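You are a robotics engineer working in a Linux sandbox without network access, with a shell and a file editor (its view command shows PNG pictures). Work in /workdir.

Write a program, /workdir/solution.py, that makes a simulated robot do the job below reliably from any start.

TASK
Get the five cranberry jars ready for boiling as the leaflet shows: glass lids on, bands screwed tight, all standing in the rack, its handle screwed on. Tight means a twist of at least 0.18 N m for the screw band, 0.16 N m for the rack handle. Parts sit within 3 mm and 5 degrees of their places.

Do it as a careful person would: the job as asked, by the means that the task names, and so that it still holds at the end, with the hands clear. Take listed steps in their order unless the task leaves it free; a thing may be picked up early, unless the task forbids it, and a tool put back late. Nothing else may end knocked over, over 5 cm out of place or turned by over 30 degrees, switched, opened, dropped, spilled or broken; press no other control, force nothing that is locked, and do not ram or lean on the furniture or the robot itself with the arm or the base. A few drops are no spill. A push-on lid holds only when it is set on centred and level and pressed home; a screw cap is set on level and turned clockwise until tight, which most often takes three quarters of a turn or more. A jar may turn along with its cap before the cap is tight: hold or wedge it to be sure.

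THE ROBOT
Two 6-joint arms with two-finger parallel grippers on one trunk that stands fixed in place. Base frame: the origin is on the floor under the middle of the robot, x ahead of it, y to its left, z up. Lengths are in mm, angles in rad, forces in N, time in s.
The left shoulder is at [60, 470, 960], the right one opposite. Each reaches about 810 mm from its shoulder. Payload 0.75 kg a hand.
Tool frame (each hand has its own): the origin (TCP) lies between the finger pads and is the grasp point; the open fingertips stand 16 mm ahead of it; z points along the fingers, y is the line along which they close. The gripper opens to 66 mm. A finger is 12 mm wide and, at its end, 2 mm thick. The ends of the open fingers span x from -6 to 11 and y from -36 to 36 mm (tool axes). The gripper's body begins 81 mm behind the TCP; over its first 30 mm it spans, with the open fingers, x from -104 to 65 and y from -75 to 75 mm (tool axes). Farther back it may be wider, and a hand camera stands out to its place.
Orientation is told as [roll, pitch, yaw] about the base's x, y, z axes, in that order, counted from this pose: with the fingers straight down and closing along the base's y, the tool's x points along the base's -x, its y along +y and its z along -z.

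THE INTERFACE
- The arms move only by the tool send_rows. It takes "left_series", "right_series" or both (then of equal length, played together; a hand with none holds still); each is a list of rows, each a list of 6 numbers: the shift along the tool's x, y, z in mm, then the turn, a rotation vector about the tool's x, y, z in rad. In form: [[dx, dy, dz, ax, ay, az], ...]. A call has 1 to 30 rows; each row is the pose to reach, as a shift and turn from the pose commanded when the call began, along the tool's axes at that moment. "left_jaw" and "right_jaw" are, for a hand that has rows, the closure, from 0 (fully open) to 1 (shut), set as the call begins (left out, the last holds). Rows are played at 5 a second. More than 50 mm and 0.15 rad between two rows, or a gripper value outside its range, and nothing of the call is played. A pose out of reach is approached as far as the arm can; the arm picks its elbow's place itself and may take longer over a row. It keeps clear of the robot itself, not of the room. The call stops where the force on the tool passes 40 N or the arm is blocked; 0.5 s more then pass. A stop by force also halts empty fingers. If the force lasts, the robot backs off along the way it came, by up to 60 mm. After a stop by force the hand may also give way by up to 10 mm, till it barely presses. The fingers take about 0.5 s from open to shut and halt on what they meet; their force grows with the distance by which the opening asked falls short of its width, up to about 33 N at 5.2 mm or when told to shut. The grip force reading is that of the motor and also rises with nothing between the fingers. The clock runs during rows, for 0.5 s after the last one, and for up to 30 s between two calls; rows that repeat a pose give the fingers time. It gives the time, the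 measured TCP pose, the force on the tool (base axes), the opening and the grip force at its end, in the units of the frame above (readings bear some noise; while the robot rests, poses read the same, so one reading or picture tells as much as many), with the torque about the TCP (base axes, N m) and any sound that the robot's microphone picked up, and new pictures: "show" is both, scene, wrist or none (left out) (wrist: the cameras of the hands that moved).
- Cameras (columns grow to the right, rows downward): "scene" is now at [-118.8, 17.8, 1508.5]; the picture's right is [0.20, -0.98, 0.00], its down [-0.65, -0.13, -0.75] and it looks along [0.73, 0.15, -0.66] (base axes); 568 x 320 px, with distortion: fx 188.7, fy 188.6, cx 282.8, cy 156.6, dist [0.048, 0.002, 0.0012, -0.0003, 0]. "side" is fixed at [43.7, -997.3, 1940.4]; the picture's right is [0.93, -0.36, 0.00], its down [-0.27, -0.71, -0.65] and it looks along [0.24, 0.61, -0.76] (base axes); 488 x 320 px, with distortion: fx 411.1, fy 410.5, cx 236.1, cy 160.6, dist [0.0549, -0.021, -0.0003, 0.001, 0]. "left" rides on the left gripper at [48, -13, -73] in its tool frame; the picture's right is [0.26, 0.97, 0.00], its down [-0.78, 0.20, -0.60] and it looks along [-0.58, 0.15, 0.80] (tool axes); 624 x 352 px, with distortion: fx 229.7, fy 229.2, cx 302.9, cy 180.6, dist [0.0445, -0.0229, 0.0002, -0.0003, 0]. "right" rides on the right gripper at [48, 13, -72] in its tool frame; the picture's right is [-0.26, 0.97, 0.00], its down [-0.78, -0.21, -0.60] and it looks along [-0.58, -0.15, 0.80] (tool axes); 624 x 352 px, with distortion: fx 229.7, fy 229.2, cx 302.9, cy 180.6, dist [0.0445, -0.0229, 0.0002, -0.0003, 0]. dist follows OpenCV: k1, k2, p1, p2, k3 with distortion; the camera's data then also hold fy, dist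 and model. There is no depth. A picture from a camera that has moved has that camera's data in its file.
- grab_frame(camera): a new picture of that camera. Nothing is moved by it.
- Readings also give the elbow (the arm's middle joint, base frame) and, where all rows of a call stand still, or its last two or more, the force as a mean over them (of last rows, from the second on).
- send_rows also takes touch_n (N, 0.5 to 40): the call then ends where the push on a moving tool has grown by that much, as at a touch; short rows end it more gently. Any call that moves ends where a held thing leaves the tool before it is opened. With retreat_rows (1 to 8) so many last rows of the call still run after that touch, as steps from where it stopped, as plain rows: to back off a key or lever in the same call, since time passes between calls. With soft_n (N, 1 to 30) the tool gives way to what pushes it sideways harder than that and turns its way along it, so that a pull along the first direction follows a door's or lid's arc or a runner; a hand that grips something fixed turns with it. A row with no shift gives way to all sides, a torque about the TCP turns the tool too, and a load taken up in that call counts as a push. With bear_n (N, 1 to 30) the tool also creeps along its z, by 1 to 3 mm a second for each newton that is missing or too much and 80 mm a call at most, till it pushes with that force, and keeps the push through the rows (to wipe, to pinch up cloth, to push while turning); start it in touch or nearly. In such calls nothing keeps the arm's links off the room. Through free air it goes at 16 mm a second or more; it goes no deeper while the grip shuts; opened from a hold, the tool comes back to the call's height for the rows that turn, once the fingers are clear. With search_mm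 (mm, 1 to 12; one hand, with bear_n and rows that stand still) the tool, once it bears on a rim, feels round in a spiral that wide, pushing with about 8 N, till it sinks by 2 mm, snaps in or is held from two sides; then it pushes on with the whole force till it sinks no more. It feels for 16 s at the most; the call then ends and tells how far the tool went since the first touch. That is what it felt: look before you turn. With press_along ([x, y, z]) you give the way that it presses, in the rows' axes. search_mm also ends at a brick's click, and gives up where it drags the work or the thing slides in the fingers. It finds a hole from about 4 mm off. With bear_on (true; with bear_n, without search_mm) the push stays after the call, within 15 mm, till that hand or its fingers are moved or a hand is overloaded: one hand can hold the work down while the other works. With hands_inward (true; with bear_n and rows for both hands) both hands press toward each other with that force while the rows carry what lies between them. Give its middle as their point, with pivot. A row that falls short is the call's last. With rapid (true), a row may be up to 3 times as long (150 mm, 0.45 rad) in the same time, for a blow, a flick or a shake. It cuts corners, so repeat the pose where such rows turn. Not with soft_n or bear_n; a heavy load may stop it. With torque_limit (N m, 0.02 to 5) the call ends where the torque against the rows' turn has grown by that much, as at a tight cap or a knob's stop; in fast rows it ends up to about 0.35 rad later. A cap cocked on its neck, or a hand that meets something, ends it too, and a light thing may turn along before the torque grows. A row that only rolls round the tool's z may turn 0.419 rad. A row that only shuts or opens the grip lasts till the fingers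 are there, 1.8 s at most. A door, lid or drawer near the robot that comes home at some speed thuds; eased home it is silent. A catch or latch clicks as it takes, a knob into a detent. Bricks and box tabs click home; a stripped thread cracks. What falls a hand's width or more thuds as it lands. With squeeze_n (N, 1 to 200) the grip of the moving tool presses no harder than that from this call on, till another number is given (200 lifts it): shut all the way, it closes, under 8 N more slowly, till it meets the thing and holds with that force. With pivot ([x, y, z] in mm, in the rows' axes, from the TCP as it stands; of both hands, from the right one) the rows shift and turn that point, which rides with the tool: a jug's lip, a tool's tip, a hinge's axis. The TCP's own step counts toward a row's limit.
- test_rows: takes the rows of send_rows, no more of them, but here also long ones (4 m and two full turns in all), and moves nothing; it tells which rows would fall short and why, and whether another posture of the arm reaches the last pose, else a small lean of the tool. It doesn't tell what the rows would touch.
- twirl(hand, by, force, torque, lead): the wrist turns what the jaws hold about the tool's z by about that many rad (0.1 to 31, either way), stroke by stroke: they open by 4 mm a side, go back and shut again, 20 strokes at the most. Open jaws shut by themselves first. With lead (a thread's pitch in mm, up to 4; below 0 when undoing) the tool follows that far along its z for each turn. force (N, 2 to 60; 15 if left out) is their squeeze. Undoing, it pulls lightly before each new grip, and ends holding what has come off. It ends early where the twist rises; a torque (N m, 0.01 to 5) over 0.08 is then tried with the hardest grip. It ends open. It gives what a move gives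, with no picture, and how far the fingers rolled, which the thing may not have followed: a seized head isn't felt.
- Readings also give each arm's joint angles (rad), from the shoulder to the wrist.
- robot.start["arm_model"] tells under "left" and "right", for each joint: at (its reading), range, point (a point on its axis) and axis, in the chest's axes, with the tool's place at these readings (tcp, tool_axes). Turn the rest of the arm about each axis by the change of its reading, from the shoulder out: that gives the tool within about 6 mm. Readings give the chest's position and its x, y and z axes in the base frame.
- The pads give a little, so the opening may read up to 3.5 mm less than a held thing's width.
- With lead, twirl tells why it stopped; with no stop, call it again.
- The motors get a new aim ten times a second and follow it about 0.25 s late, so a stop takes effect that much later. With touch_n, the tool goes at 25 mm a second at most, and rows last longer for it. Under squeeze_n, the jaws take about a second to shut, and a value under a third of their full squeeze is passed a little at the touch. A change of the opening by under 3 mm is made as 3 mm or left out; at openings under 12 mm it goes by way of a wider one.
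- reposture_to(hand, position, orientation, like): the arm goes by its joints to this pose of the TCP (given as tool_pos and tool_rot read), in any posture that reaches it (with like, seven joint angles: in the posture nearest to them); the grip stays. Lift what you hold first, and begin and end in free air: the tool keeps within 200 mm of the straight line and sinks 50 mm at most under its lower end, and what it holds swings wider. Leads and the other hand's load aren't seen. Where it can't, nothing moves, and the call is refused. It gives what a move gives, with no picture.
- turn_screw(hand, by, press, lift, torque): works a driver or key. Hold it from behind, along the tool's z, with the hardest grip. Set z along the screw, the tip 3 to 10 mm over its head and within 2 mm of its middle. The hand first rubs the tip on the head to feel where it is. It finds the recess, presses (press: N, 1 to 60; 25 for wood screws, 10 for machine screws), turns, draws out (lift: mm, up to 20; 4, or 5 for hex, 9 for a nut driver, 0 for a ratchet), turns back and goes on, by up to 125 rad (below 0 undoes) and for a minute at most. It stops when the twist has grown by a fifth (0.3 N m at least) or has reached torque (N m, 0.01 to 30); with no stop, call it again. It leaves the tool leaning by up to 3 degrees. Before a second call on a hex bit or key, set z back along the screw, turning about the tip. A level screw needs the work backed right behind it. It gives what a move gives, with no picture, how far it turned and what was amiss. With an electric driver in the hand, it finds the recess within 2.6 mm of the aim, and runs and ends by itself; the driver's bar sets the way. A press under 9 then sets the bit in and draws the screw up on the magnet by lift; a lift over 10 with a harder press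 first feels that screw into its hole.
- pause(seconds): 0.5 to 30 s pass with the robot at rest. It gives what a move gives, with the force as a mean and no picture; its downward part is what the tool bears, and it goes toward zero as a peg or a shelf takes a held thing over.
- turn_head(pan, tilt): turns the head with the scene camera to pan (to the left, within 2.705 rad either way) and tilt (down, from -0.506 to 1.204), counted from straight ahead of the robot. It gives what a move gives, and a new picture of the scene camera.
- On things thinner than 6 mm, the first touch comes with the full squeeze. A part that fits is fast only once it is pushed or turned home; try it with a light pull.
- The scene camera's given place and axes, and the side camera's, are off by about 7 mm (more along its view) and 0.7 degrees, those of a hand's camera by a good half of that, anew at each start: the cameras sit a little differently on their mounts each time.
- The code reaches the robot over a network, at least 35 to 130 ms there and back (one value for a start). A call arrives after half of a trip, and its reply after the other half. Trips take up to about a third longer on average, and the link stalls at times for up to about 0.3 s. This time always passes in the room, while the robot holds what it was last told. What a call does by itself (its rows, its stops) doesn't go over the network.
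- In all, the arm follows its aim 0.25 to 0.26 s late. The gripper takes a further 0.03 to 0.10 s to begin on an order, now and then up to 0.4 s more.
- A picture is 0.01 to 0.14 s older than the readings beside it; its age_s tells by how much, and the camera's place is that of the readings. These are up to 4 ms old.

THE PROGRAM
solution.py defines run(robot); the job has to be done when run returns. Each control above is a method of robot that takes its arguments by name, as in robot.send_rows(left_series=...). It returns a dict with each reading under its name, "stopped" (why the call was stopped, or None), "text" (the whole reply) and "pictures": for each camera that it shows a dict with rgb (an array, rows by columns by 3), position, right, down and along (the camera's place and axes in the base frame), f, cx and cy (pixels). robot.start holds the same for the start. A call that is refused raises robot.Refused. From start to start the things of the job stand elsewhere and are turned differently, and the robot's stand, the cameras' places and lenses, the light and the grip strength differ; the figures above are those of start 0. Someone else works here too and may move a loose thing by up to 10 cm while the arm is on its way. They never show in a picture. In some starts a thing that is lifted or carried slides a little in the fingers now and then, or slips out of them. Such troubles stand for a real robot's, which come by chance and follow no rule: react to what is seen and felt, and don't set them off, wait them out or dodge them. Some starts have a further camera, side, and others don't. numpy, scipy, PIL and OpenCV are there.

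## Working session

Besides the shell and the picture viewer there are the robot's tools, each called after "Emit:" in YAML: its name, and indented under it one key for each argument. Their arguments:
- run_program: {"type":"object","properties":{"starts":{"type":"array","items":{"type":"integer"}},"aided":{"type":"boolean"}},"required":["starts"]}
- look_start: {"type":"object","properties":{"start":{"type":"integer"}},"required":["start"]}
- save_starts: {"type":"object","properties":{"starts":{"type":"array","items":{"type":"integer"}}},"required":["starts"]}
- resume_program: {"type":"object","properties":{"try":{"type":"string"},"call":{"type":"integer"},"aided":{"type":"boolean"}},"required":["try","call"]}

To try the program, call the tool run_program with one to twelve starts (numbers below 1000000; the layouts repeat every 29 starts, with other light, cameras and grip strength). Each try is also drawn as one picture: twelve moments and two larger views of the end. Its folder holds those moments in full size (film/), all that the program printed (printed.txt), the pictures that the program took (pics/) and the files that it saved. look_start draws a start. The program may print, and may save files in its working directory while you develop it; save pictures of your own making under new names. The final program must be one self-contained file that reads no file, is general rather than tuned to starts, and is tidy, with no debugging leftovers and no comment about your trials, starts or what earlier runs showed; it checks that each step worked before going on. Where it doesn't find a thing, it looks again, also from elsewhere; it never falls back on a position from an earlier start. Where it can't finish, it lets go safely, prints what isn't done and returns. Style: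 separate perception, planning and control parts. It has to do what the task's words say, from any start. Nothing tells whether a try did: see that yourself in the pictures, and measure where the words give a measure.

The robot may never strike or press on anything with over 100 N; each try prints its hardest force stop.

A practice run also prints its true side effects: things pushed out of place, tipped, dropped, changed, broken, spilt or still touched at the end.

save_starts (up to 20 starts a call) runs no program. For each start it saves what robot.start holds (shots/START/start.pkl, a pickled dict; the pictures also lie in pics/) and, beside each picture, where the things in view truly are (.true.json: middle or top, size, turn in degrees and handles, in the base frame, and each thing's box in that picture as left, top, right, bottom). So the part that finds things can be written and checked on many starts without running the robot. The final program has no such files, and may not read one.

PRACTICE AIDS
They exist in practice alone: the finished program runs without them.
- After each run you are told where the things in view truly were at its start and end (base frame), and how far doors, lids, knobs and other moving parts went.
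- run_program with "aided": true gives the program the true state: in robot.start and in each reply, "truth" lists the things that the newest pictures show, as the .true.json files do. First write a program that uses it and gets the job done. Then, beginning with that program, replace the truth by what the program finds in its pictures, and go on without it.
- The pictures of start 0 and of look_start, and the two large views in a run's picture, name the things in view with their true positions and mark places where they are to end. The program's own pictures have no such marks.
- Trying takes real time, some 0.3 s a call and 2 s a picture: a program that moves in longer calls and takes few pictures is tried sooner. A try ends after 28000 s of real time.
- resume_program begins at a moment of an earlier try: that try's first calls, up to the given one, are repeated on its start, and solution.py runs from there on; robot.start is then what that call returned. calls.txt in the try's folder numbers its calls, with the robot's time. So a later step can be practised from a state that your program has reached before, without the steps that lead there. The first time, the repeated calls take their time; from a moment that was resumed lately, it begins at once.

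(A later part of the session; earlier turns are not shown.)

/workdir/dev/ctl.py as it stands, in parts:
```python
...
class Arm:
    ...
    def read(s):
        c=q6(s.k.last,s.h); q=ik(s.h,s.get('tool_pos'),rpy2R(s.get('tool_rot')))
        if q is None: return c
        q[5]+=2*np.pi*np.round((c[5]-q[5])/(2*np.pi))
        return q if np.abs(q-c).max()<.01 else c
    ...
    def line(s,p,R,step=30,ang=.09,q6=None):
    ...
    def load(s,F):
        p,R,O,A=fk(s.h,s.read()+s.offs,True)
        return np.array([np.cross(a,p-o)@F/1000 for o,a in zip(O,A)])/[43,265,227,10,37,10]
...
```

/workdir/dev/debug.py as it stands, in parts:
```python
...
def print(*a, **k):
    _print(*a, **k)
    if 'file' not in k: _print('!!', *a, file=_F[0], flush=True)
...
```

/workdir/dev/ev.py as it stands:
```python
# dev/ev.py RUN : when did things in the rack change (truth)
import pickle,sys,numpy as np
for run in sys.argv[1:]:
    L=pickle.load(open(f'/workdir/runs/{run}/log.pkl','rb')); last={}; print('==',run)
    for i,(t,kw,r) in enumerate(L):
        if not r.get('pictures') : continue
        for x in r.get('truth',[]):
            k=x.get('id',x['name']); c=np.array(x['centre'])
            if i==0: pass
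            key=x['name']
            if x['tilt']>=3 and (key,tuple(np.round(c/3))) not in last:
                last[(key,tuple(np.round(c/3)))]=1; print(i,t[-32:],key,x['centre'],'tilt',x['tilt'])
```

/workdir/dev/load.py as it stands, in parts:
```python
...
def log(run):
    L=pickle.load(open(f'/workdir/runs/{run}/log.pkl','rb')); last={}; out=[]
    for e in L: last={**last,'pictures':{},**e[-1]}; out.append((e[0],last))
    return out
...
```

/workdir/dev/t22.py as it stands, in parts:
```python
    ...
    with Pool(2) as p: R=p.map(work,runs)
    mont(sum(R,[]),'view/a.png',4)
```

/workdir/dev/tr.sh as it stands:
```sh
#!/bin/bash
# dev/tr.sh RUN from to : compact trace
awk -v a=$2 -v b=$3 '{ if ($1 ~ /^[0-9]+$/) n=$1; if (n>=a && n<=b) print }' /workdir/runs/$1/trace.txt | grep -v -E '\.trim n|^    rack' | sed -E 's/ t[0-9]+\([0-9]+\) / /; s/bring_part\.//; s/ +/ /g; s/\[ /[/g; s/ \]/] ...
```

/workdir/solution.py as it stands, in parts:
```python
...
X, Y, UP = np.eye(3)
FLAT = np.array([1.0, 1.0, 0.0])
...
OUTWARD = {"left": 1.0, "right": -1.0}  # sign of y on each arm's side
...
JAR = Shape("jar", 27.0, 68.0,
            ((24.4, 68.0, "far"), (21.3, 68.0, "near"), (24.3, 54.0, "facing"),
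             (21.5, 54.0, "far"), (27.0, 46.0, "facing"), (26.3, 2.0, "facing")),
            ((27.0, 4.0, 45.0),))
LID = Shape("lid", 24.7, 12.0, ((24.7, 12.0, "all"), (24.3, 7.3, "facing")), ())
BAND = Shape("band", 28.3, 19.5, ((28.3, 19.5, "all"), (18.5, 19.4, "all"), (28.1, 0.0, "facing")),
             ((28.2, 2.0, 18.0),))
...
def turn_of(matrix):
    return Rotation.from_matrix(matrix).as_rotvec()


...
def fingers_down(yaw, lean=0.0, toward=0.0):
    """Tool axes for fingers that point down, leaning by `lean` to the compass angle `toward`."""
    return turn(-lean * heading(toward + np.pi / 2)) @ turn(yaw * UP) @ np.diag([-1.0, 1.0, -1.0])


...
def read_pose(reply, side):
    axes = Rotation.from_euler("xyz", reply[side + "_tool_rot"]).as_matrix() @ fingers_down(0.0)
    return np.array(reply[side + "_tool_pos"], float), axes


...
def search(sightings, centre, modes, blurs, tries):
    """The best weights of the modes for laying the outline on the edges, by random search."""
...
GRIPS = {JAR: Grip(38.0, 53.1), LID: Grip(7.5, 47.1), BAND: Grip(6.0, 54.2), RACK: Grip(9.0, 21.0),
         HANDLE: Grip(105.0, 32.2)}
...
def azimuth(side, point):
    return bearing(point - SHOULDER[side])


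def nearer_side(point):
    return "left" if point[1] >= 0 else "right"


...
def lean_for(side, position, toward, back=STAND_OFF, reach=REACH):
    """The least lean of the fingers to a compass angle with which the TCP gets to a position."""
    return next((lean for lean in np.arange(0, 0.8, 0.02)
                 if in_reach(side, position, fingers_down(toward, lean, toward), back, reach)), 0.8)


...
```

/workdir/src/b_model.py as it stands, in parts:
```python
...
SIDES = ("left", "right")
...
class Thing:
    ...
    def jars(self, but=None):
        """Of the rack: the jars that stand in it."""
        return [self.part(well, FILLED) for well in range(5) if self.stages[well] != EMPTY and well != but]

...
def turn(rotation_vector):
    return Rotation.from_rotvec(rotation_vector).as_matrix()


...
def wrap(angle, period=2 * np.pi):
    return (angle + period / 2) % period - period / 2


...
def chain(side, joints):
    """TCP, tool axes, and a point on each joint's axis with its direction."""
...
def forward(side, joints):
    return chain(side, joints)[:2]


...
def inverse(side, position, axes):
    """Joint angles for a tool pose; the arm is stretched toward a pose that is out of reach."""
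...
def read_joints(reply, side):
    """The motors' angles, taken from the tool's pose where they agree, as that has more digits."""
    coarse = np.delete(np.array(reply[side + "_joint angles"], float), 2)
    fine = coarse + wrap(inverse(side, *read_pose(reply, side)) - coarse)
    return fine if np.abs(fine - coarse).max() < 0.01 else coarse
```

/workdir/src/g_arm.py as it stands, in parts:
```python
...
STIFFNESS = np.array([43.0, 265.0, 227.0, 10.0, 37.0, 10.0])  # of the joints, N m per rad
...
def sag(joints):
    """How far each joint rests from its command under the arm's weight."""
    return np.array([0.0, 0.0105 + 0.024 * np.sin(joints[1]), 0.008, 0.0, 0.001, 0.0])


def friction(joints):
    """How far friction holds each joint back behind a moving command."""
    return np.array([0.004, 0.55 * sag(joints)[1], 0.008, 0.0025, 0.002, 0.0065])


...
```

```bash
cd /workdir
cat > dev/cmds.py <<'E'
# reconstruct commanded joints from logged rows
exec(open('/workdir/dev/load.py').read())
def commands(run,side):
    L=pickle.load(open(f'/workdir/runs/{run}/log.pkl','rb')); out=[]; last=dict(L[0][2]); seg=[]; segs=[]
    T=(np.zeros(3),np.eye(3))
    for i,(t,kw,r) in enumerate(L[1:],1):
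        prev=dict(last); last.update(r)
        if side+'_series' not in kw: continue
        rows=np.array(kw[side+'_series']); Ts=[(T[0]+T[1]@w[:3],T[1]@turn(w[3:])) for w in rows]; T=Ts[-1]
        if r['stopped'] or 'out of reach' in r['text']:
            segs.append(seg); seg=[]; T=(np.zeros(3),np.eye(3)); continue
        seg.append(dict(i=i,tag=t,Ts=Ts,q=read_joints(last,side),q0=read_joints(prev,side),F=np.array(last[side+'_wrist_force']),M=np.array(last[side+'_wrist_torque']),w=last[side+'_grip_width']))
    segs.append(seg)
    for seg in segs:
        free=[s for s in seg if s['tag'].endswith(('look','park'))]
        if len(free)<5: continue
        s=free[0]; p,R=forward(side,s['q']-sag(s['q'])); R0=R@s['Ts'][-1][1].T; p0=p-R0@s['Ts'][-1][0]
        def qc(x,T,q):
            Rx=turn(x[3:])@R0; c=inverse(side,p0+x[:3]+Rx@T[0],Rx@T[1]); return q+wrap(c-q)
        f=lambda x:np.concatenate([(s['q']-qc(x,s['Ts'][-1],s['q'])-sag(s['q']))/friction(s['q']) for s in free])
        x=least_squares(f,np.zeros(6),x_scale=[1,1,1,.003,.003,.003],loss='soft_l1').x
        pc=None
        for s in seg:
            s['cs']=np.array([qc(x,T,s['q']) for T in s['Ts']]); s['c']=s['cs'][-1]; s['c0']=pc; pc=s['c']; s['side']=side; s['run']=run
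            if s['c0'] is not None: out.append(s)
    return out
if __name__=='__main__':
    D=[s for r in sys.argv[1:] for side in SIDES for s in commands(r,side)]
    pickle.dump(D,open('/workdir/dev/cmds.pkl','wb')); print(len(D))
E
python3 dev/cmds.py 017_start1 017_start2 017_start3 017_start22 && python3 - <<'E'
exec(open('/workdir/dev/load.py').read())
D=pickle.load(open('/workdir/dev/cmds.pkl','rb'))
np.set_printoptions(precision=1,floatmode='fixed',sign=' ')
f=lambda v:' '.join('%6.1f'%x for x in v*1000)
for s in D:
    if s['run']=='017_start1' and s['side']=='left' and (29<=s['i']<=36 or 44<=s['i']<=50 or 78<=s['i']<=85 or 92<=s['i']<=99):
        print(s['i'],s['tag'][-6:].rjust(6),'dc',f((s['c']-s['c0'])[:5]) if 'look' not in s['tag'] else ' '*34,'| dq',f((s['q']-s['q0'])[:5]) if 'look' not in s['tag'] else ' '*34,'| slack',f((s['q']-s['c']-sag(s['q']))[:5]))
E
```

```text
1919
29 l.look dc                                    | dq                                    | slack    3.8  -20.5   -2.5   -9.9    4.3
30 insert dc    0.3   -3.5   87.2  -24.7  -93.2 | dq   -0.7    0.3   86.6  -17.8  -98.0 | slack    2.8  -16.8   -3.1   -3.1   -0.6
31 t.trim dc    0.0    0.0   -0.0   -3.6  -10.8 | dq   -0.6    0.2  -10.0   -9.1    6.8 | slack    2.2  -16.6  -13.1   -8.6   17.0
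32 t.trim dc    0.0   -0.0    0.0    9.4   -5.6 | dq   -0.2    0.4    0.2    5.0  -16.5 | slack    2.1  -16.3  -12.9  -12.9    6.1
33 t.trim dc   -0.0   -0.0    0.0    2.1   12.4 | dq    0.1    0.4    7.5    5.0    6.2 | slack    2.2  -15.9   -5.4  -10.1   -0.1
34 t.trim dc    0.0    0.0   -0.0   -5.6   -7.2 | dq   -0.1   -0.5    2.2   -0.0   -4.7 | slack    2.1  -16.4   -3.2   -4.5    2.4
35 t.sink dc    0.1   18.2    0.3   -2.0  -13.2 | dq   -1.6   10.1    0.5   -0.0   -9.7 | slack    0.4  -24.6   -3.0   -2.6    5.9
36 t.sink dc    0.1   22.7   -0.1    0.0  -19.8 | dq   -0.3   19.4   -3.4    1.0  -19.1 | slack   -0.0  -28.3   -6.2   -1.7    6.6
44 l.look dc                                    | dq                                    | slack   -1.4  -25.1    7.0   -7.8    2.6
45 insert dc    0.6   35.3   52.8  -15.9  -99.4 | dq    0.6   42.4   28.2  -14.6  -87.7 | slack   -1.4  -18.8  -17.6   -6.5   14.2
46 t.trim dc   -0.0    0.0   -0.0   -3.2   -0.0 | dq    0.1    0.3    3.5   -0.2   -1.7 | slack   -1.2  -18.5  -14.2   -3.5   12.5
47 t.trim dc    0.0    0.0   -0.0   -3.4   -3.5 | dq   -0.2    0.0    5.0   -0.1   -9.0 | slack   -1.4  -18.5   -9.2   -0.2    7.0
48 t.trim dc   -0.0   -0.0    0.0   -2.9   -1.4 | dq   -0.3   -0.4    0.9  -11.2   -3.8 | slack   -1.7  -18.9   -8.2   -8.5    4.6
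49 t.trim dc   -0.0   -0.0    0.0   11.4    3.4 | dq    0.2    0.0    2.2    7.7    0.0 | slack   -1.4  -18.8   -6.1  -12.2    1.2
50 t.sink dc    0.2   19.3    0.1    0.1  -20.9 | dq    0.2   16.1   -2.9    0.8  -11.2 | slack   -1.4  -22.4   -9.1  -11.6   10.9
78 l.look dc                                    | dq                                    | slack    2.7  -28.1   14.5   -3.4   -4.6
79 insert dc  -10.8    7.3   73.0   -9.2  -75.8 | dq  -11.3    9.4   53.5   -2.5  -70.1 | slack    2.2  -26.1   -5.0    3.2    1.0
80 t.trim dc   -0.0    0.0   -0.0   11.3   -0.0 | dq   -0.3    6.9    0.6    1.4    3.6 | slack    2.0  -19.3   -4.4   -6.6    4.6
81 t.trim dc   -0.0   -0.0    0.0    8.0   -8.6 | dq    0.4    3.8   -6.1   10.7    0.0 | slack    2.3  -15.5  -10.5   -3.8   13.3
82 t.trim dc    0.0   -0.0    0.0   -6.1   -4.3 | dq   -0.6   -0.6    1.3   -0.3   -2.9 | slack    1.8  -16.1   -9.2    2.0   14.6
83 t.trim dc   -0.0   -0.0    0.0   -2.0   -2.4 | dq    0.6    1.2    7.9   -2.8  -18.1 | slack    2.3  -14.9   -1.3    1.1   -1.0
84 t.sink dc    0.0   21.4    0.7    0.0   -2.3 | dq   -0.2    8.0    3.6   -1.9   -2.0 | slack    2.1  -28.5    1.6   -0.8   -0.8
85 t.sink dc    0.0   20.2    0.6    3.9  -20.4 | dq    0.4   11.2    6.1   -0.1  -17.4 | slack    2.4  -37.6    7.1   -4.9    2.3
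92 l.look dc                                    | dq                                    | slack   -1.5  -21.4   10.0    1.0   -4.5
93 insert dc    5.0   20.9   55.5  -19.0  -79.9 | dq    3.3   19.7   38.8  -21.2  -68.8 | slack   -3.2  -23.1   -6.7   -1.2    6.6
94 t.trim dc    0.0    0.0   -0.0   12.6   -4.9 | dq    1.9    1.6    2.7    6.5  -13.6 | slack   -1.3  -21.4   -4.0   -7.3   -2.0
95 t.trim dc    0.0   -0.0    0.0   -0.0    4.9 | dq   -0.2    1.4   -0.1    0.5    5.7 | slack   -1.5  -20.0   -4.1   -6.8   -1.2
96 t.trim dc    0.0    0.0   -0.0    0.0   -5.7 | dq    0.3    0.6    0.8   -0.3    0.6 | slack   -1.2  -19.4   -3.2   -7.1    5.0
97 t.trim dc   -0.0    0.0   -0.0    0.0   -6.1 | dq    0.2    1.1   -0.2    0.3   -4.8 | slack   -1.0  -18.4   -3.5   -6.8    6.3
98 t.sink dc    0.1   30.8   -0.3   -5.1  -21.6 | dq    0.2   29.2    0.5   -1.0  -29.8 | slack   -0.9  -20.6   -2.6   -2.7   -1.9
99 t.sink dc    0.1   21.7    0.2   -1.9  -13.3 | dq    0.1   15.2    0.4   -0.3   -5.6 | slack   -0.9  -27.3   -2.4   -1.2    5.9
```

```bash
cd /workdir && python3 - <<'E'
exec(open('/workdir/dev/load.py').read())
D=pickle.load(open('/workdir/dev/cmds.pkl','rb'))
f=lambda v:' '.join('%6.1f'%x for x in v*1000)
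for s in D:
    p,R,pts,ax=chain(s['side'],s['q']); s['tau']=np.cross(ax,p-pts)@s['F']/1000+ax@s['M']
for s in D:
    if s['run']=='017_start1' and s['side']=='left' and (29<=s['i']<=36 or 44<=s['i']<=50 or 78<=s['i']<=85 ):
        print(s['i'],s['tag'][-6:].rjust(6),'slack',f((s['q']-s['c']-sag(s['q']))[:5]),'| tau',f(s['tau'][:5]/1000),'| tau/K',f((s['tau']/STIFFNESS)[:5]))
free=[s for s in D if s['tag'].endswith(('look','park','trim')) and abs(s['F'][2])<4]
S=np.array([s['q']-s['c']-sag(s['q']) for s in free]); T=np.array([s['tau'] for s in free])
for j in range(6): print(j,'sd slack',S[:,j].std().round(4),'sd tau',T[:,j].std().round(3),'corr',np.corrcoef(S[:,j],T[:,j])[0,1].round(2))
print(np.corrcoef(S.T))
E
```

```text
29 l.look slack    3.8  -20.5   -2.5   -9.9    4.3 | tau   -0.1    2.0    2.8    0.1    2.0 | tau/K   -1.8    7.6   12.2    7.2   53.7
30 insert slack    2.8  -16.8   -3.1   -3.1   -0.6 | tau    0.3    0.2   -0.7    0.1   -0.8 | tau/K    6.7    0.6   -3.0    9.3  -21.5
31 t.trim slack    2.2  -16.6  -13.1   -8.6   17.0 | tau    0.2    2.5    3.1    0.2    2.0 | tau/K    5.5    9.3   13.8   18.0   55.1
32 t.trim slack    2.1  -16.3  -12.9  -12.9    6.1 | tau    0.1    0.2   -0.4   -0.1   -0.5 | tau/K    1.5    0.7   -1.9  -11.8  -14.4
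33 t.trim slack    2.2  -15.9   -5.4  -10.1   -0.1 | tau    0.0    0.0   -0.7   -0.1   -0.7 | tau/K    0.2    0.1   -3.0   -5.5  -19.9
34 t.trim slack    2.1  -16.4   -3.2   -4.5    2.4 | tau    0.1   -0.2   -0.8    0.1   -0.8 | tau/K    2.7   -0.8   -3.7    7.6  -20.7
35 t.sink slack    0.4  -24.6   -3.0   -2.6    5.9 | tau    0.4    1.6    1.8    0.2    1.1 | tau/K    9.7    6.1    7.9   19.3   29.2
36 t.sink slack   -0.0  -28.3   -6.2   -1.7    6.6 | tau    0.5   -0.9    0.9    0.2    1.5 | tau/K   10.8   -3.5    4.1   18.6   41.8
44 l.look slack   -1.4  -25.1    7.0   -7.8    2.6 | tau   -0.1    1.0    2.1    0.0    1.2 | tau/K   -2.2    3.9    9.4    0.1   32.0
45 insert slack   -1.4  -18.8  -17.6   -6.5   14.2 | tau    0.3    0.3   -0.0    0.1   -0.1 | tau/K    6.5    1.1   -0.1   10.3   -3.0
46 t.trim slack   -1.2  -18.5  -14.2   -3.5   12.5 | tau   -0.4    0.2    0.2   -0.1    0.1 | tau/K   -8.3    0.9    0.9  -10.2    2.6
47 t.trim slack   -1.4  -18.5   -9.2   -0.2    7.0 | tau    0.3    0.5    0.4    0.2    0.2 | tau/K    7.7    1.7    1.8   19.9    4.8
48 t.trim slack   -1.7  -18.9   -8.2   -8.5    4.6 | tau   -0.1   -0.0   -0.2    0.0   -0.1 | tau/K   -2.5   -0.1   -0.9    1.4   -3.2
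49 t.trim slack   -1.4  -18.8   -6.1  -12.2    1.2 | tau    0.2   -0.1   -0.5   -0.1   -0.3 | tau/K    4.2   -0.3   -2.0   -5.0   -8.8
50 t.sink slack   -1.4  -22.4   -9.1  -11.6   10.9 | tau    0.4    0.2    0.3    0.1    0.2 | tau/K    8.9    0.9    1.3    6.5    5.4
78 l.look slack    2.7  -28.1   14.5   -3.4   -4.6 | tau    0.2    2.8    3.4    0.2    2.2 | tau/K    4.8   10.6   14.9   22.0   60.5
79 insert slack    2.2  -26.1   -5.0    3.2    1.0 | tau    0.4    0.0   -0.0    0.2   -0.0 | tau/K    9.9    0.2   -0.2   22.9   -1.1
80 t.trim slack    2.0  -19.3   -4.4   -6.6    4.6 | tau   -0.1    1.5    2.1   -0.0    1.5 | tau/K   -3.4    5.7    9.4   -4.5   40.1
81 t.trim slack    2.3  -15.5  -10.5   -3.8   13.3 | tau    0.4    0.9    1.3    0.1    1.0 | tau/K    9.7    3.2    5.6   12.3   25.9
82 t.trim slack    1.8  -16.1   -9.2    2.0   14.6 | tau   -0.1    1.4    2.0    0.1    1.5 | tau/K   -2.6    5.3    8.9    6.9   39.4
83 t.trim slack    2.3  -14.9   -1.3    1.1   -1.0 | tau    0.2    0.3   -0.3    0.1   -0.4 | tau/K    3.6    1.0   -1.1    8.7  -10.9
84 t.sink slack    2.1  -28.5    1.6   -0.8   -0.8 | tau    0.5    0.5    0.0    0.2   -0.2 | tau/K   11.8    1.8    0.0   16.4   -6.4
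85 t.sink slack    2.4  -37.6    7.1   -4.9    2.3 | tau    0.4   -4.1   -1.7    0.0    0.5 | tau/K   10.1  -15.4   -7.5    4.9   12.7
0 sd slack 0.0036 sd tau 0.266 corr 0.27
1 sd slack 0.0134 sd tau 0.751 corr -0.09
2 sd slack 0.0107 sd tau 1.373 corr 0.55
3 sd slack 0.0041 sd tau 0.114 corr 0.17
4 sd slack 0.0055 sd tau 1.03 corr -0.07
5 sd slack 0.0056 sd tau 0.052 corr 0.55
[[ 1.    0.07 -0.1  -0.12  0.02  0.31]
 [ 0.07  1.   -0.51  0.12  0.3  -0.24]
 [-0.1  -0.51  1.    0.09 -0.71  0.  ]
 [-0.12  0.12  0.09  1.   -0.14 -0.27]
 [ 0.02  0.3  -0.71 -0.14  1.   -0.06]
 [ 0.31 -0.24  0.   -0.27 -0.06  1.  ]]
```

```bash
cd /workdir && python3 - <<'E'
exec(open('/workdir/dev/load.py').read())
import matplotlib; matplotlib.use('Agg'); import matplotlib.pyplot as plt
D=pickle.load(open('/workdir/dev/cmds.pkl','rb'))
tr=[s for s in D if s['tag'].endswith('trim') and abs(s['F'][2])<3.5]
dc=np.array([s['c']-s['c0'] for s in tr])*1000; dq=np.array([s['q']-s['q0'] for s in tr])*1000
print(len(tr),'sd dc',dc.std(0),'sd dq',dq.std(0),'sd diff',(dq-dc).std(0))
fig,a=plt.subplots(2,3,figsize=(15,9)); a=a.ravel()
a[0].plot(dc[:,4],dq[:,4],'.'); a[0].set_title('dq5 vs dc5')
a[1].plot(dc[:,3],dq[:,3],'.'); a[1].set_title('dq4 vs dc4')
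a[2].plot(dc[:,4],dq[:,2],'.'); a[2].set_title('dq3 vs dc5')
a[3].plot(dq[:,4]-dc[:,4],dq[:,2],'.'); a[3].set_title('dq3 vs dq5-dc5')
a[4].plot(dc[:,4],dq[:,1],'.'); a[4].set_title('dq2 vs dc5')
a[5].plot(dc[:,3],dq[:,0],'.'); a[5].set_title('dq1 vs dc4')
for x in a: x.grid()
plt.tight_layout(); plt.savefig('view/a.png',dpi=70)
st=[s for s in D if s['tag'].endswith('take.grip')]
print('still',len(st),np.median(np.abs([s['q']-s['q0'] for s in st]),0)*1000)
E
```

```text
Traceback (most recent call last):
  File "<stdin>", line 2, in <module>
ModuleNotFoundError: No module named 'matplotlib'
```

View /workdir/view/a.png

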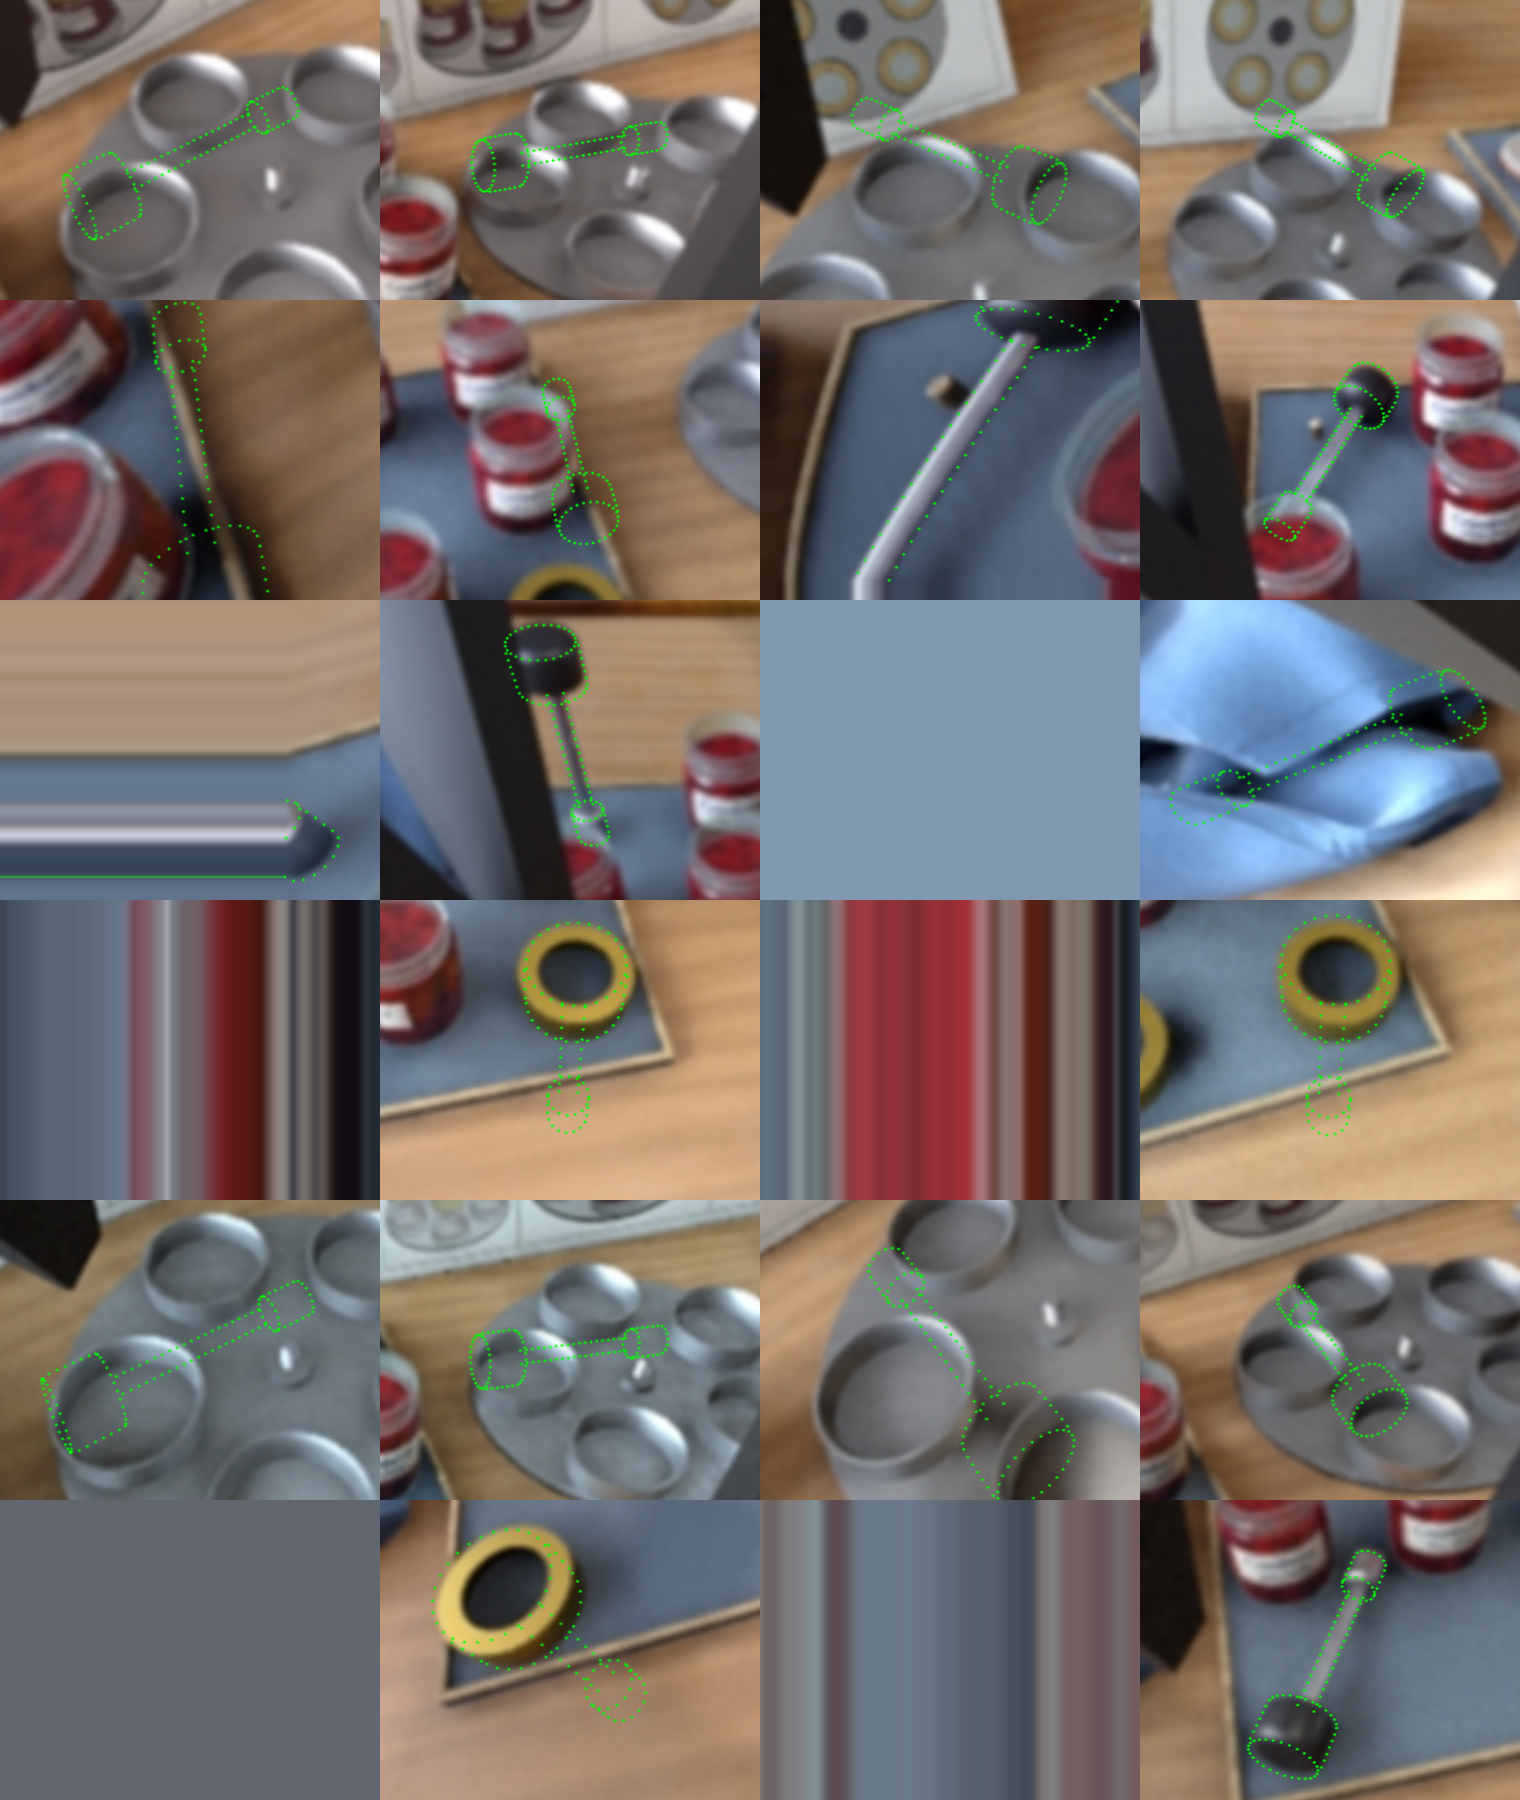

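```bash
cd /workdir && cat > dev/plot.py <<'E'
import cv2,numpy as np
def plots(items,cols=3,size=300,out='/workdir/view/a.png'):
    ims=[]
    for title,x,y,*c in items:
        x,y=np.asarray(x,float),np.asarray(y,float); im=np.full((size,size,3),255,np.uint8)
        lo=[np.percentile(v,0.5) for v in (x,y)]; hi=[np.percentile(v,99.5) for v in (x,y)]
        P=lambda a,b:(int(20+(a-lo[0])/(hi[0]-lo[0]+1e-9)*(size-30)),int(size-20-(b-lo[1])/(hi[1]-lo[1]+1e-9)*(size-40)))
        cv2.line(im,P(lo[0],0),P(hi[0],0),(200,200,200)); cv2.line(im,P(0,lo[1]),P(0,hi[1]),(200,200,200))
        for i,(a,b) in enumerate(zip(x,y)): cv2.circle(im,P(a,b),1 if len(x)>150 else 2,[(200,0,0),(0,0,220),(0,150,0),(0,0,0),(0,160,220)][int(c[0][i])] if c else (200,0,0),-1)
        cv2.putText(im,title,(4,12),0,.4,(0,0,0)); cv2.putText(im,'x %.3g..%.3g y %.3g..%.3g'%(lo[0],hi[0],lo[1],hi[1]),(4,size-4),0,.38,(0,0,0)); ims.append(im)
    ims+=[np.full_like(ims[0],255)]*(-len(ims)%cols)
    cv2.imwrite(out,np.vstack([np.hstack(ims[i:i+cols]) for i in range(0,len(ims),cols)]))
E
python3 - <<'E'
exec(open('/workdir/dev/load.py').read())
from plot import plots
D=pickle.load(open('/workdir/dev/cmds.pkl','rb'))
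tr=[s for s in D if s['tag'].endswith('trim') and abs(s['F'][2])<3.5]
dc=np.array([s['c']-s['c0'] for s in tr])*1000; dq=np.array([s['q']-s['q0'] for s in tr])*1000
print(len(tr),'sd dc',dc.std(0),'sd dq',dq.std(0),'sd diff',(dq-dc).std(0))
plots([('dq5 vs dc5',dc[:,4],dq[:,4]),('dq4 vs dc4',dc[:,3],dq[:,3]),('dq3 vs dc5',dc[:,4],dq[:,2]),('dq3 vs dq5-dc5',dq[:,4]-dc[:,4],dq[:,2]),('dq2 vs dc5',dc[:,4],dq[:,1]),('dq1 vs dc4',dc[:,3],dq[:,0])])
st=[s for s in D if s['tag'].endswith('take.grip')]
print('still',len(st),np.median(np.abs([s['q']-s['q0'] for s in st]),0)*1000)
E
```

```text
302 sd dc [0.   0.   0.   7.98 6.58 0.07] sd dq [0.68 2.01 3.66 7.63 7.46 2.72] sd diff [0.68 2.01 3.66 4.18 5.4  2.73]
still 64 [0.48 0.83 1.6  1.38 1.95 1.22]
```

View /workdir/view/a.png

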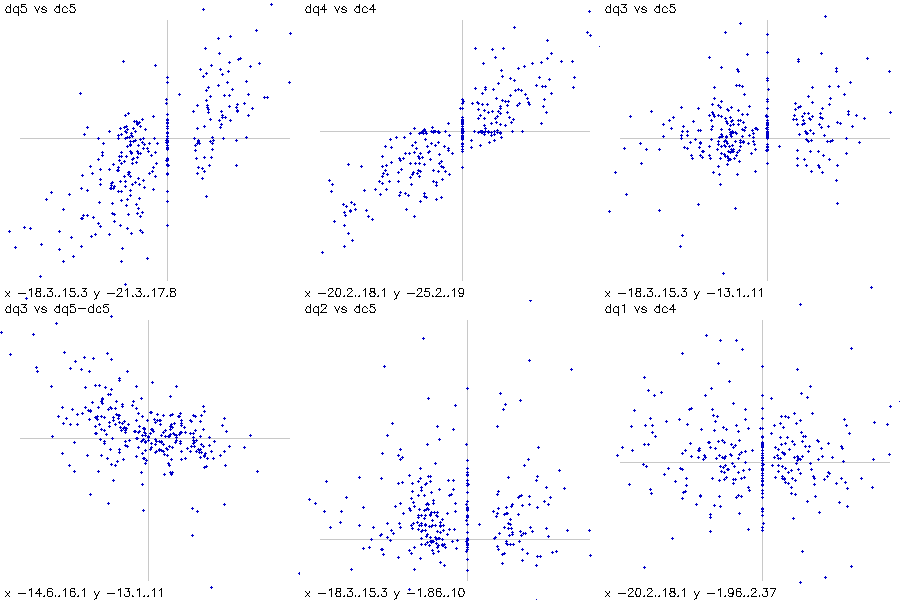

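```bash
cd /workdir && cat dev/lp.py | head -30; grep -h '!!' runs/017_start{3,22}/trace.txt | uniq -c; python3 - <<'E'
exec(open('/workdir/dev/load.py').read())
ims=[]
for run,idx in (('017_start2',(166,172,186,208,234)),('017_start1',(128,135,164)),('017_start22',None),('017_start3',None)):
    L=pickle.load(open(f'/workdir/runs/{run}/log.pkl','rb'))
    if idx is None:
        ii=[i for i,e in enumerate(L) if e[0].endswith('let_go') and 'bring' in e[0]]; idx=(ii[9],ii[10])
    for i in idx:
        p=list(L[i][2]['pictures'].values())[0]['rgb'][::-1,::-1,::-1].copy(); cv2.putText(p,f'{run} {i}',(5,15),0,.5,(0,255,255)); ims.append(p)
cv2.imwrite('view/a.png',np.vstack([np.hstack(ims[i:i+3]) for i in range(0,12,3)]))
E
```

```text
"""lp.py run out [idx...] : montage of logged pictures"""
import sys,pickle,cv2,numpy as np,argparse
a=argparse.ArgumentParser(); a.add_argument('run'); a.add_argument('idx',nargs='*'); a.add_argument('-c',type=int,default=3); a.add_argument('-s',type=float,default=.75); a.add_argument('-o',default='view/a.png'); a.add_argument('--crop',type=int,nargs=4); a.add_argument('-l',action='store_true'); a=a.parse_args()
L=pickle.load(open(f'runs/{a.run}/log.pkl','rb')); P=[(i,e[0],c,p) for i,e in enumerate(L) for c,p in (e[-1].get('pictures') or {}).items()]
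if a.l or not a.idx: print(' '.join(f'{i}{c[0]}:{t}' for i,t,c,p in P)); sys.exit()
ims=[]
for i,t,c,p in P:
    if str(i)+c[0] in a.idx or (str(i) in a.idx and c in('left','right')):
        im=p['rgb'][...,::-1]
        if c in('left','right'): im=im[::-1,::-1]
        im=cv2.resize(im,(624,352))
        if a.crop: im=im[a.crop[1]:a.crop[3],a.crop[0]:a.crop[2]]
        im=cv2.resize(im,None,fx=a.s,fy=a.s,interpolation=cv2.INTER_AREA if a.s<1 else cv2.INTER_CUBIC); cv2.putText(im,f'{i}{c[0]} {t}',(5,18),0,.55,(0,255,255),1); ims.append(im)
while len(ims)%a.c: ims.append(ims[0]*0)
cv2.imwrite(a.o,np.vstack([np.hstack(ims[i:i+a.c]) for i in range(0,len(ims),a.c)]))
      1 !! Once more, as the band does not sit right
      1 !! Once more, as the band does not sink in
      1 !! Once more, as the band does not sit right
      1 !! Once more, as the band does not sink in
      2 !! Once more, as the band does not sit right
      5 !! Once more, as no loose band was found
      1 !! Stopping, as no loose band was found
      1 !! Not done: 4 bands to put on, 5 bands to screw tight, 1 handle to screw on
      1 !! Once more, as the jar slipped out of the fingers
      5 !! Once more, as the band does not sit right
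      2 !! Once more, as no loose band was found
      1 !! Stopping, as no loose band was found
      1 !! Not done: 5 bands to put on, 5 bands to screw tight, 1 handle to screw on
```

View /workdir/view/a.png

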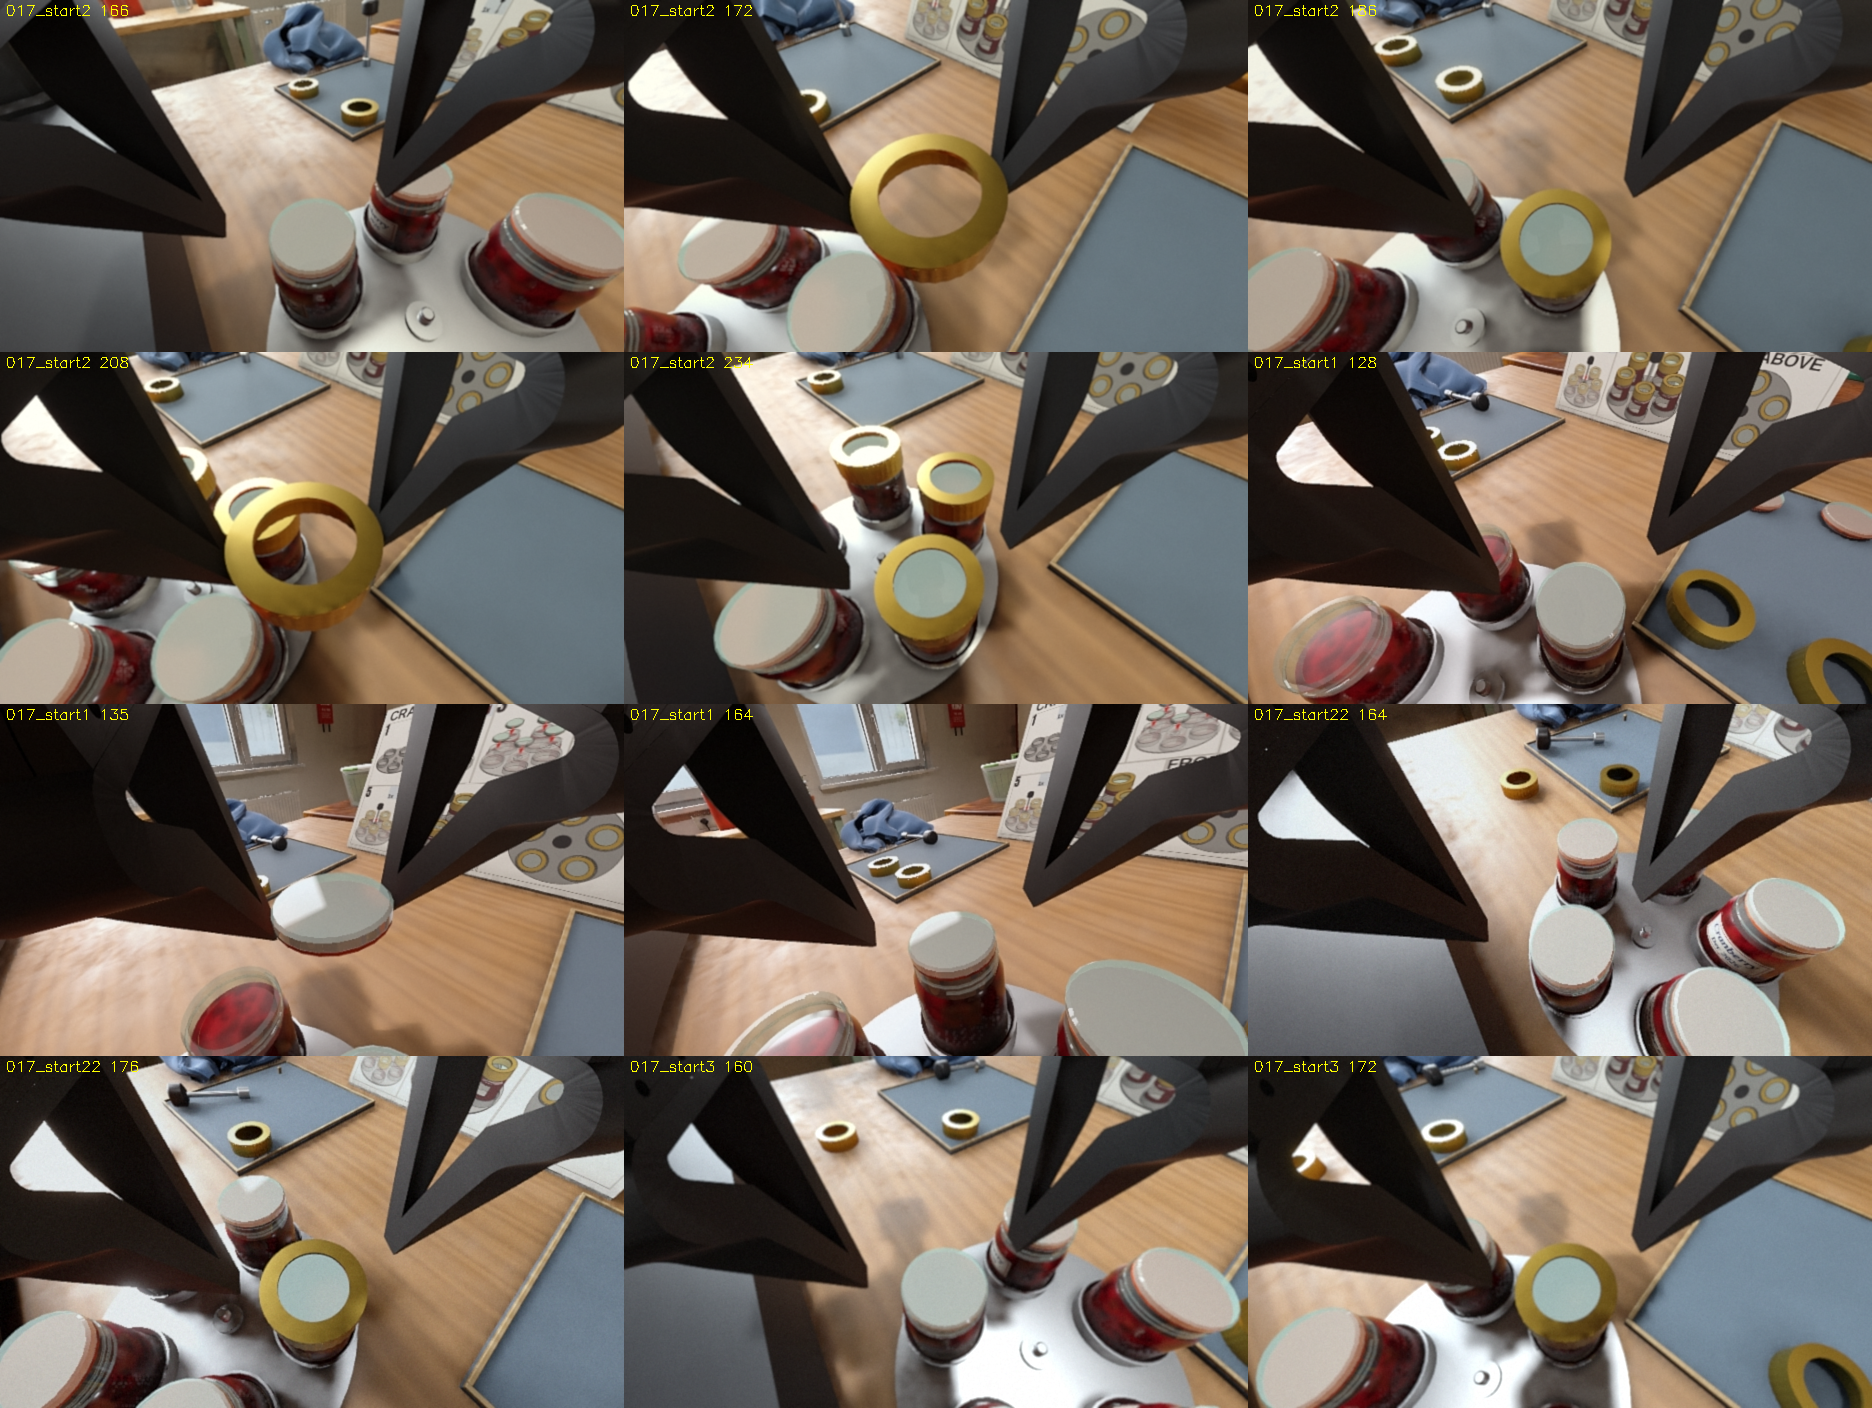

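```bash
cd /workdir
cat > dev/e_body.py <<'E'

def run(robot):
    import re
    f=open('body.txt','w')
    for side in ('right','left'):
        p0,R0=read_pose(robot.start,side); first=True
        for y,z in ((0,800),(0,832),(60*OUTWARD[side],832),(200*OUTWARD[side],770),(330*OUTWARD[side],770),(0,870)):
            res=[]
            for yaw in np.radians(np.arange(-150,181,30)):
                toward=azimuth(side,np.array([250.,y,z])); R=fingers_down(toward+yaw*0.94)
                pre=[(np.array([330.,y,900.]),fingers_down(toward)),(np.array([330.,y,z]),R)]
                xs=np.arange(300,165,-5)
                rows=[np.r_[(p-p0)@R0,turn_of(R0.T@r)].tolist() for p,r in pre+[(np.array([x,y,z],float),R) for x in xs]]
                try: t=robot.test_rows(**{side+'_series':rows})['text']
                except robot.Refused as e: t='REF '+str(e)
                if first: print(t[:900],file=f); first=False
                m=re.search(r'row (\d+)[^;]*body',t)
                res.append('%d:%s'%(round(np.degrees(wrap(toward+yaw*.94))),'-' if not m else xs[max(0,int(m.group(1))-3)]))
            print(side,y,z,' '.join(res),file=f,flush=True)
E
cat dev/build.sh; cat src/*.py dev/e_body.py > solution.py
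python3 - <<'E'
exec(open('/workdir/dev/load.py').read())
import collections
for n in range(29):
    T={}
    for f in glob.glob(f'/workdir/shots/{n}/pics/*.true.json'):
        j=json.load(open(f)); j=j if isinstance(j,list) else j.get('things',j)
        for t in j:
            T[(t['name'],tuple(t['centre'][:2]))]=t
    o=[]
    for k in ('jar','lid','band','rack'):
        P=[np.array(t['centre'],float) for (nm,_),t in T.items() if nm.endswith(k)]
        if k=='rack': o.append('rack %s'%P[0][:2].astype(int)); continue
        le=[lean_for(nearer_side(p),p*FLAT+(751+GRIPS[{'jar':JAR,'lid':LID,'band':BAND}[k]].height+15)*UP,azimuth(nearer_side(p),p)) for p in P]
        o.append('%s L%d R%d lean %s'%(k,sum(p[1]>0 for p in P),sum(p[1]<0 for p in P),' '.join('%.0f'%(100*l) for l in sorted(le)[::-1] if l>0)))
    print(n,' | '.join(o))
E
```

```text
#!/bin/sh
# dev/build.sh        -> final solution.py ;  dev/build.sh d [extra.py] -> with practice logging
cd /workdir
if [ "$1" = d ]; then cat src/*.py dev/debug.py $2 > solution.py; else cat src/*.py > solution.py; fi
python3 -c "import ast;ast.parse(open('solution.py').read())" && wc -l solution.py
0 jar L5 R0 lean 6 | lid L0 R5 lean 48 26 8 4 | band L2 R3 lean  | rack [563  94]
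1 jar L5 R0 lean 6 | lid L0 R5 lean 48 32 20 12 | band L2 R3 lean  | rack [572  94]
2 jar L5 R0 lean 12 2 | lid L0 R5 lean 34 12 | band L2 R3 lean  | rack [495  70]
3 jar L5 R0 lean 4 | lid L0 R5 lean 48 38 12 | band L2 R3 lean  | rack [564 114]
4 jar L5 R0 lean 6 | lid L0 R5 lean 48 22 12 | band L2 R3 lean  | rack [577 102]
5 jar L5 R0 lean 6 4 | lid L0 R5 lean 48 14 12 6 | band L2 R3 lean  | rack [568 104]
6 jar L5 R0 lean 6 | lid L0 R5 lean 48 26 12 | band L2 R3 lean 14 | rack [567  74]
7 jar L5 R0 lean 12 2 | lid L0 R5 lean 34 10 | band L2 R3 lean  | rack [555  74]
8 jar L5 R0 lean 6 2 | lid L0 R5 lean 52 30 10 | band L2 R3 lean  | rack [534 102]
9 jar L5 R0 lean 10 | lid L0 R5 lean 46 26 12 | band L2 R3 lean  | rack [570 117]
10 jar L5 R0 lean 14 4 | lid L0 R5 lean 34 14 | band L2 R3 lean  | rack [572  53]
11 jar L5 R0 lean 12 2 | lid L0 R5 lean 34 6 | band L2 R3 lean  | rack [569  73]
12 jar L5 R0 lean  | lid L0 R5 lean 66 40 28 16 2 | band L2 R3 lean  | rack [568 127]
13 jar L5 R0 lean 6 | lid L0 R5 lean 56 26 20 12 | band L2 R3 lean  | rack [555  74]
14 jar L5 R0 lean 22 8 | lid L0 R5 lean 22 16 | band L2 R3 lean  | rack [553   7]
15 jar L5 R0 lean 12 2 | lid L0 R5 lean 36 16 2 | band L2 R3 lean  | rack [575  37]
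16 jar L5 R0 lean 6 | lid L0 R5 lean 46 26 18 12 | band L2 R3 lean  | rack [557  91]
17 jar L5 R0 lean 6 | lid L0 R5 lean 48 32 8 2 | band L2 R3 lean  | rack [565  92]
18 jar L5 R0 lean 6 | lid L0 R5 lean 54 24 14 12 | band L2 R3 lean  | rack [559 114]
19 jar L5 R0 lean 6 | lid L0 R5 lean 48 26 12 | band L2 R3 lean  | rack [562 111]
20 jar L5 R0 lean 6 | lid L0 R5 lean 58 26 12 12 | band L2 R3 lean  | rack [561 107]
21 jar L5 R0 lean 6 2 | lid L0 R5 lean 48 26 8 | band L2 R3 lean  | rack [559 116]
22 jar L5 R0 lean 22 4 | lid L0 R5 lean 8 6 | band L2 R3 lean  | rack [508  -6]
23 jar L5 R0 lean 6 | lid L0 R5 lean 58 16 12 | band L2 R3 lean  | rack [564 112]
24 jar L5 R0 lean 10 | lid L0 R5 lean 48 26 16 8 | band L2 R3 lean  | rack [528  89]
25 jar L5 R0 lean 6 | lid L0 R5 lean 48 26 12 8 | band L2 R3 lean  | rack [570 110]
26 jar L5 R0 lean 12 2 | lid L0 R5 lean 34 8 4 | band L2 R3 lean  | rack [535  45]
27 jar L5 R0 lean 6 | lid L0 R5 lean 60 12 8 6 | band L2 R3 lean  | rack [573 114]
28 jar L5 R0 lean 6 | lid L0 R5 lean 48 26 8 6 | band L2 R3 lean  | rack [505 100]
```

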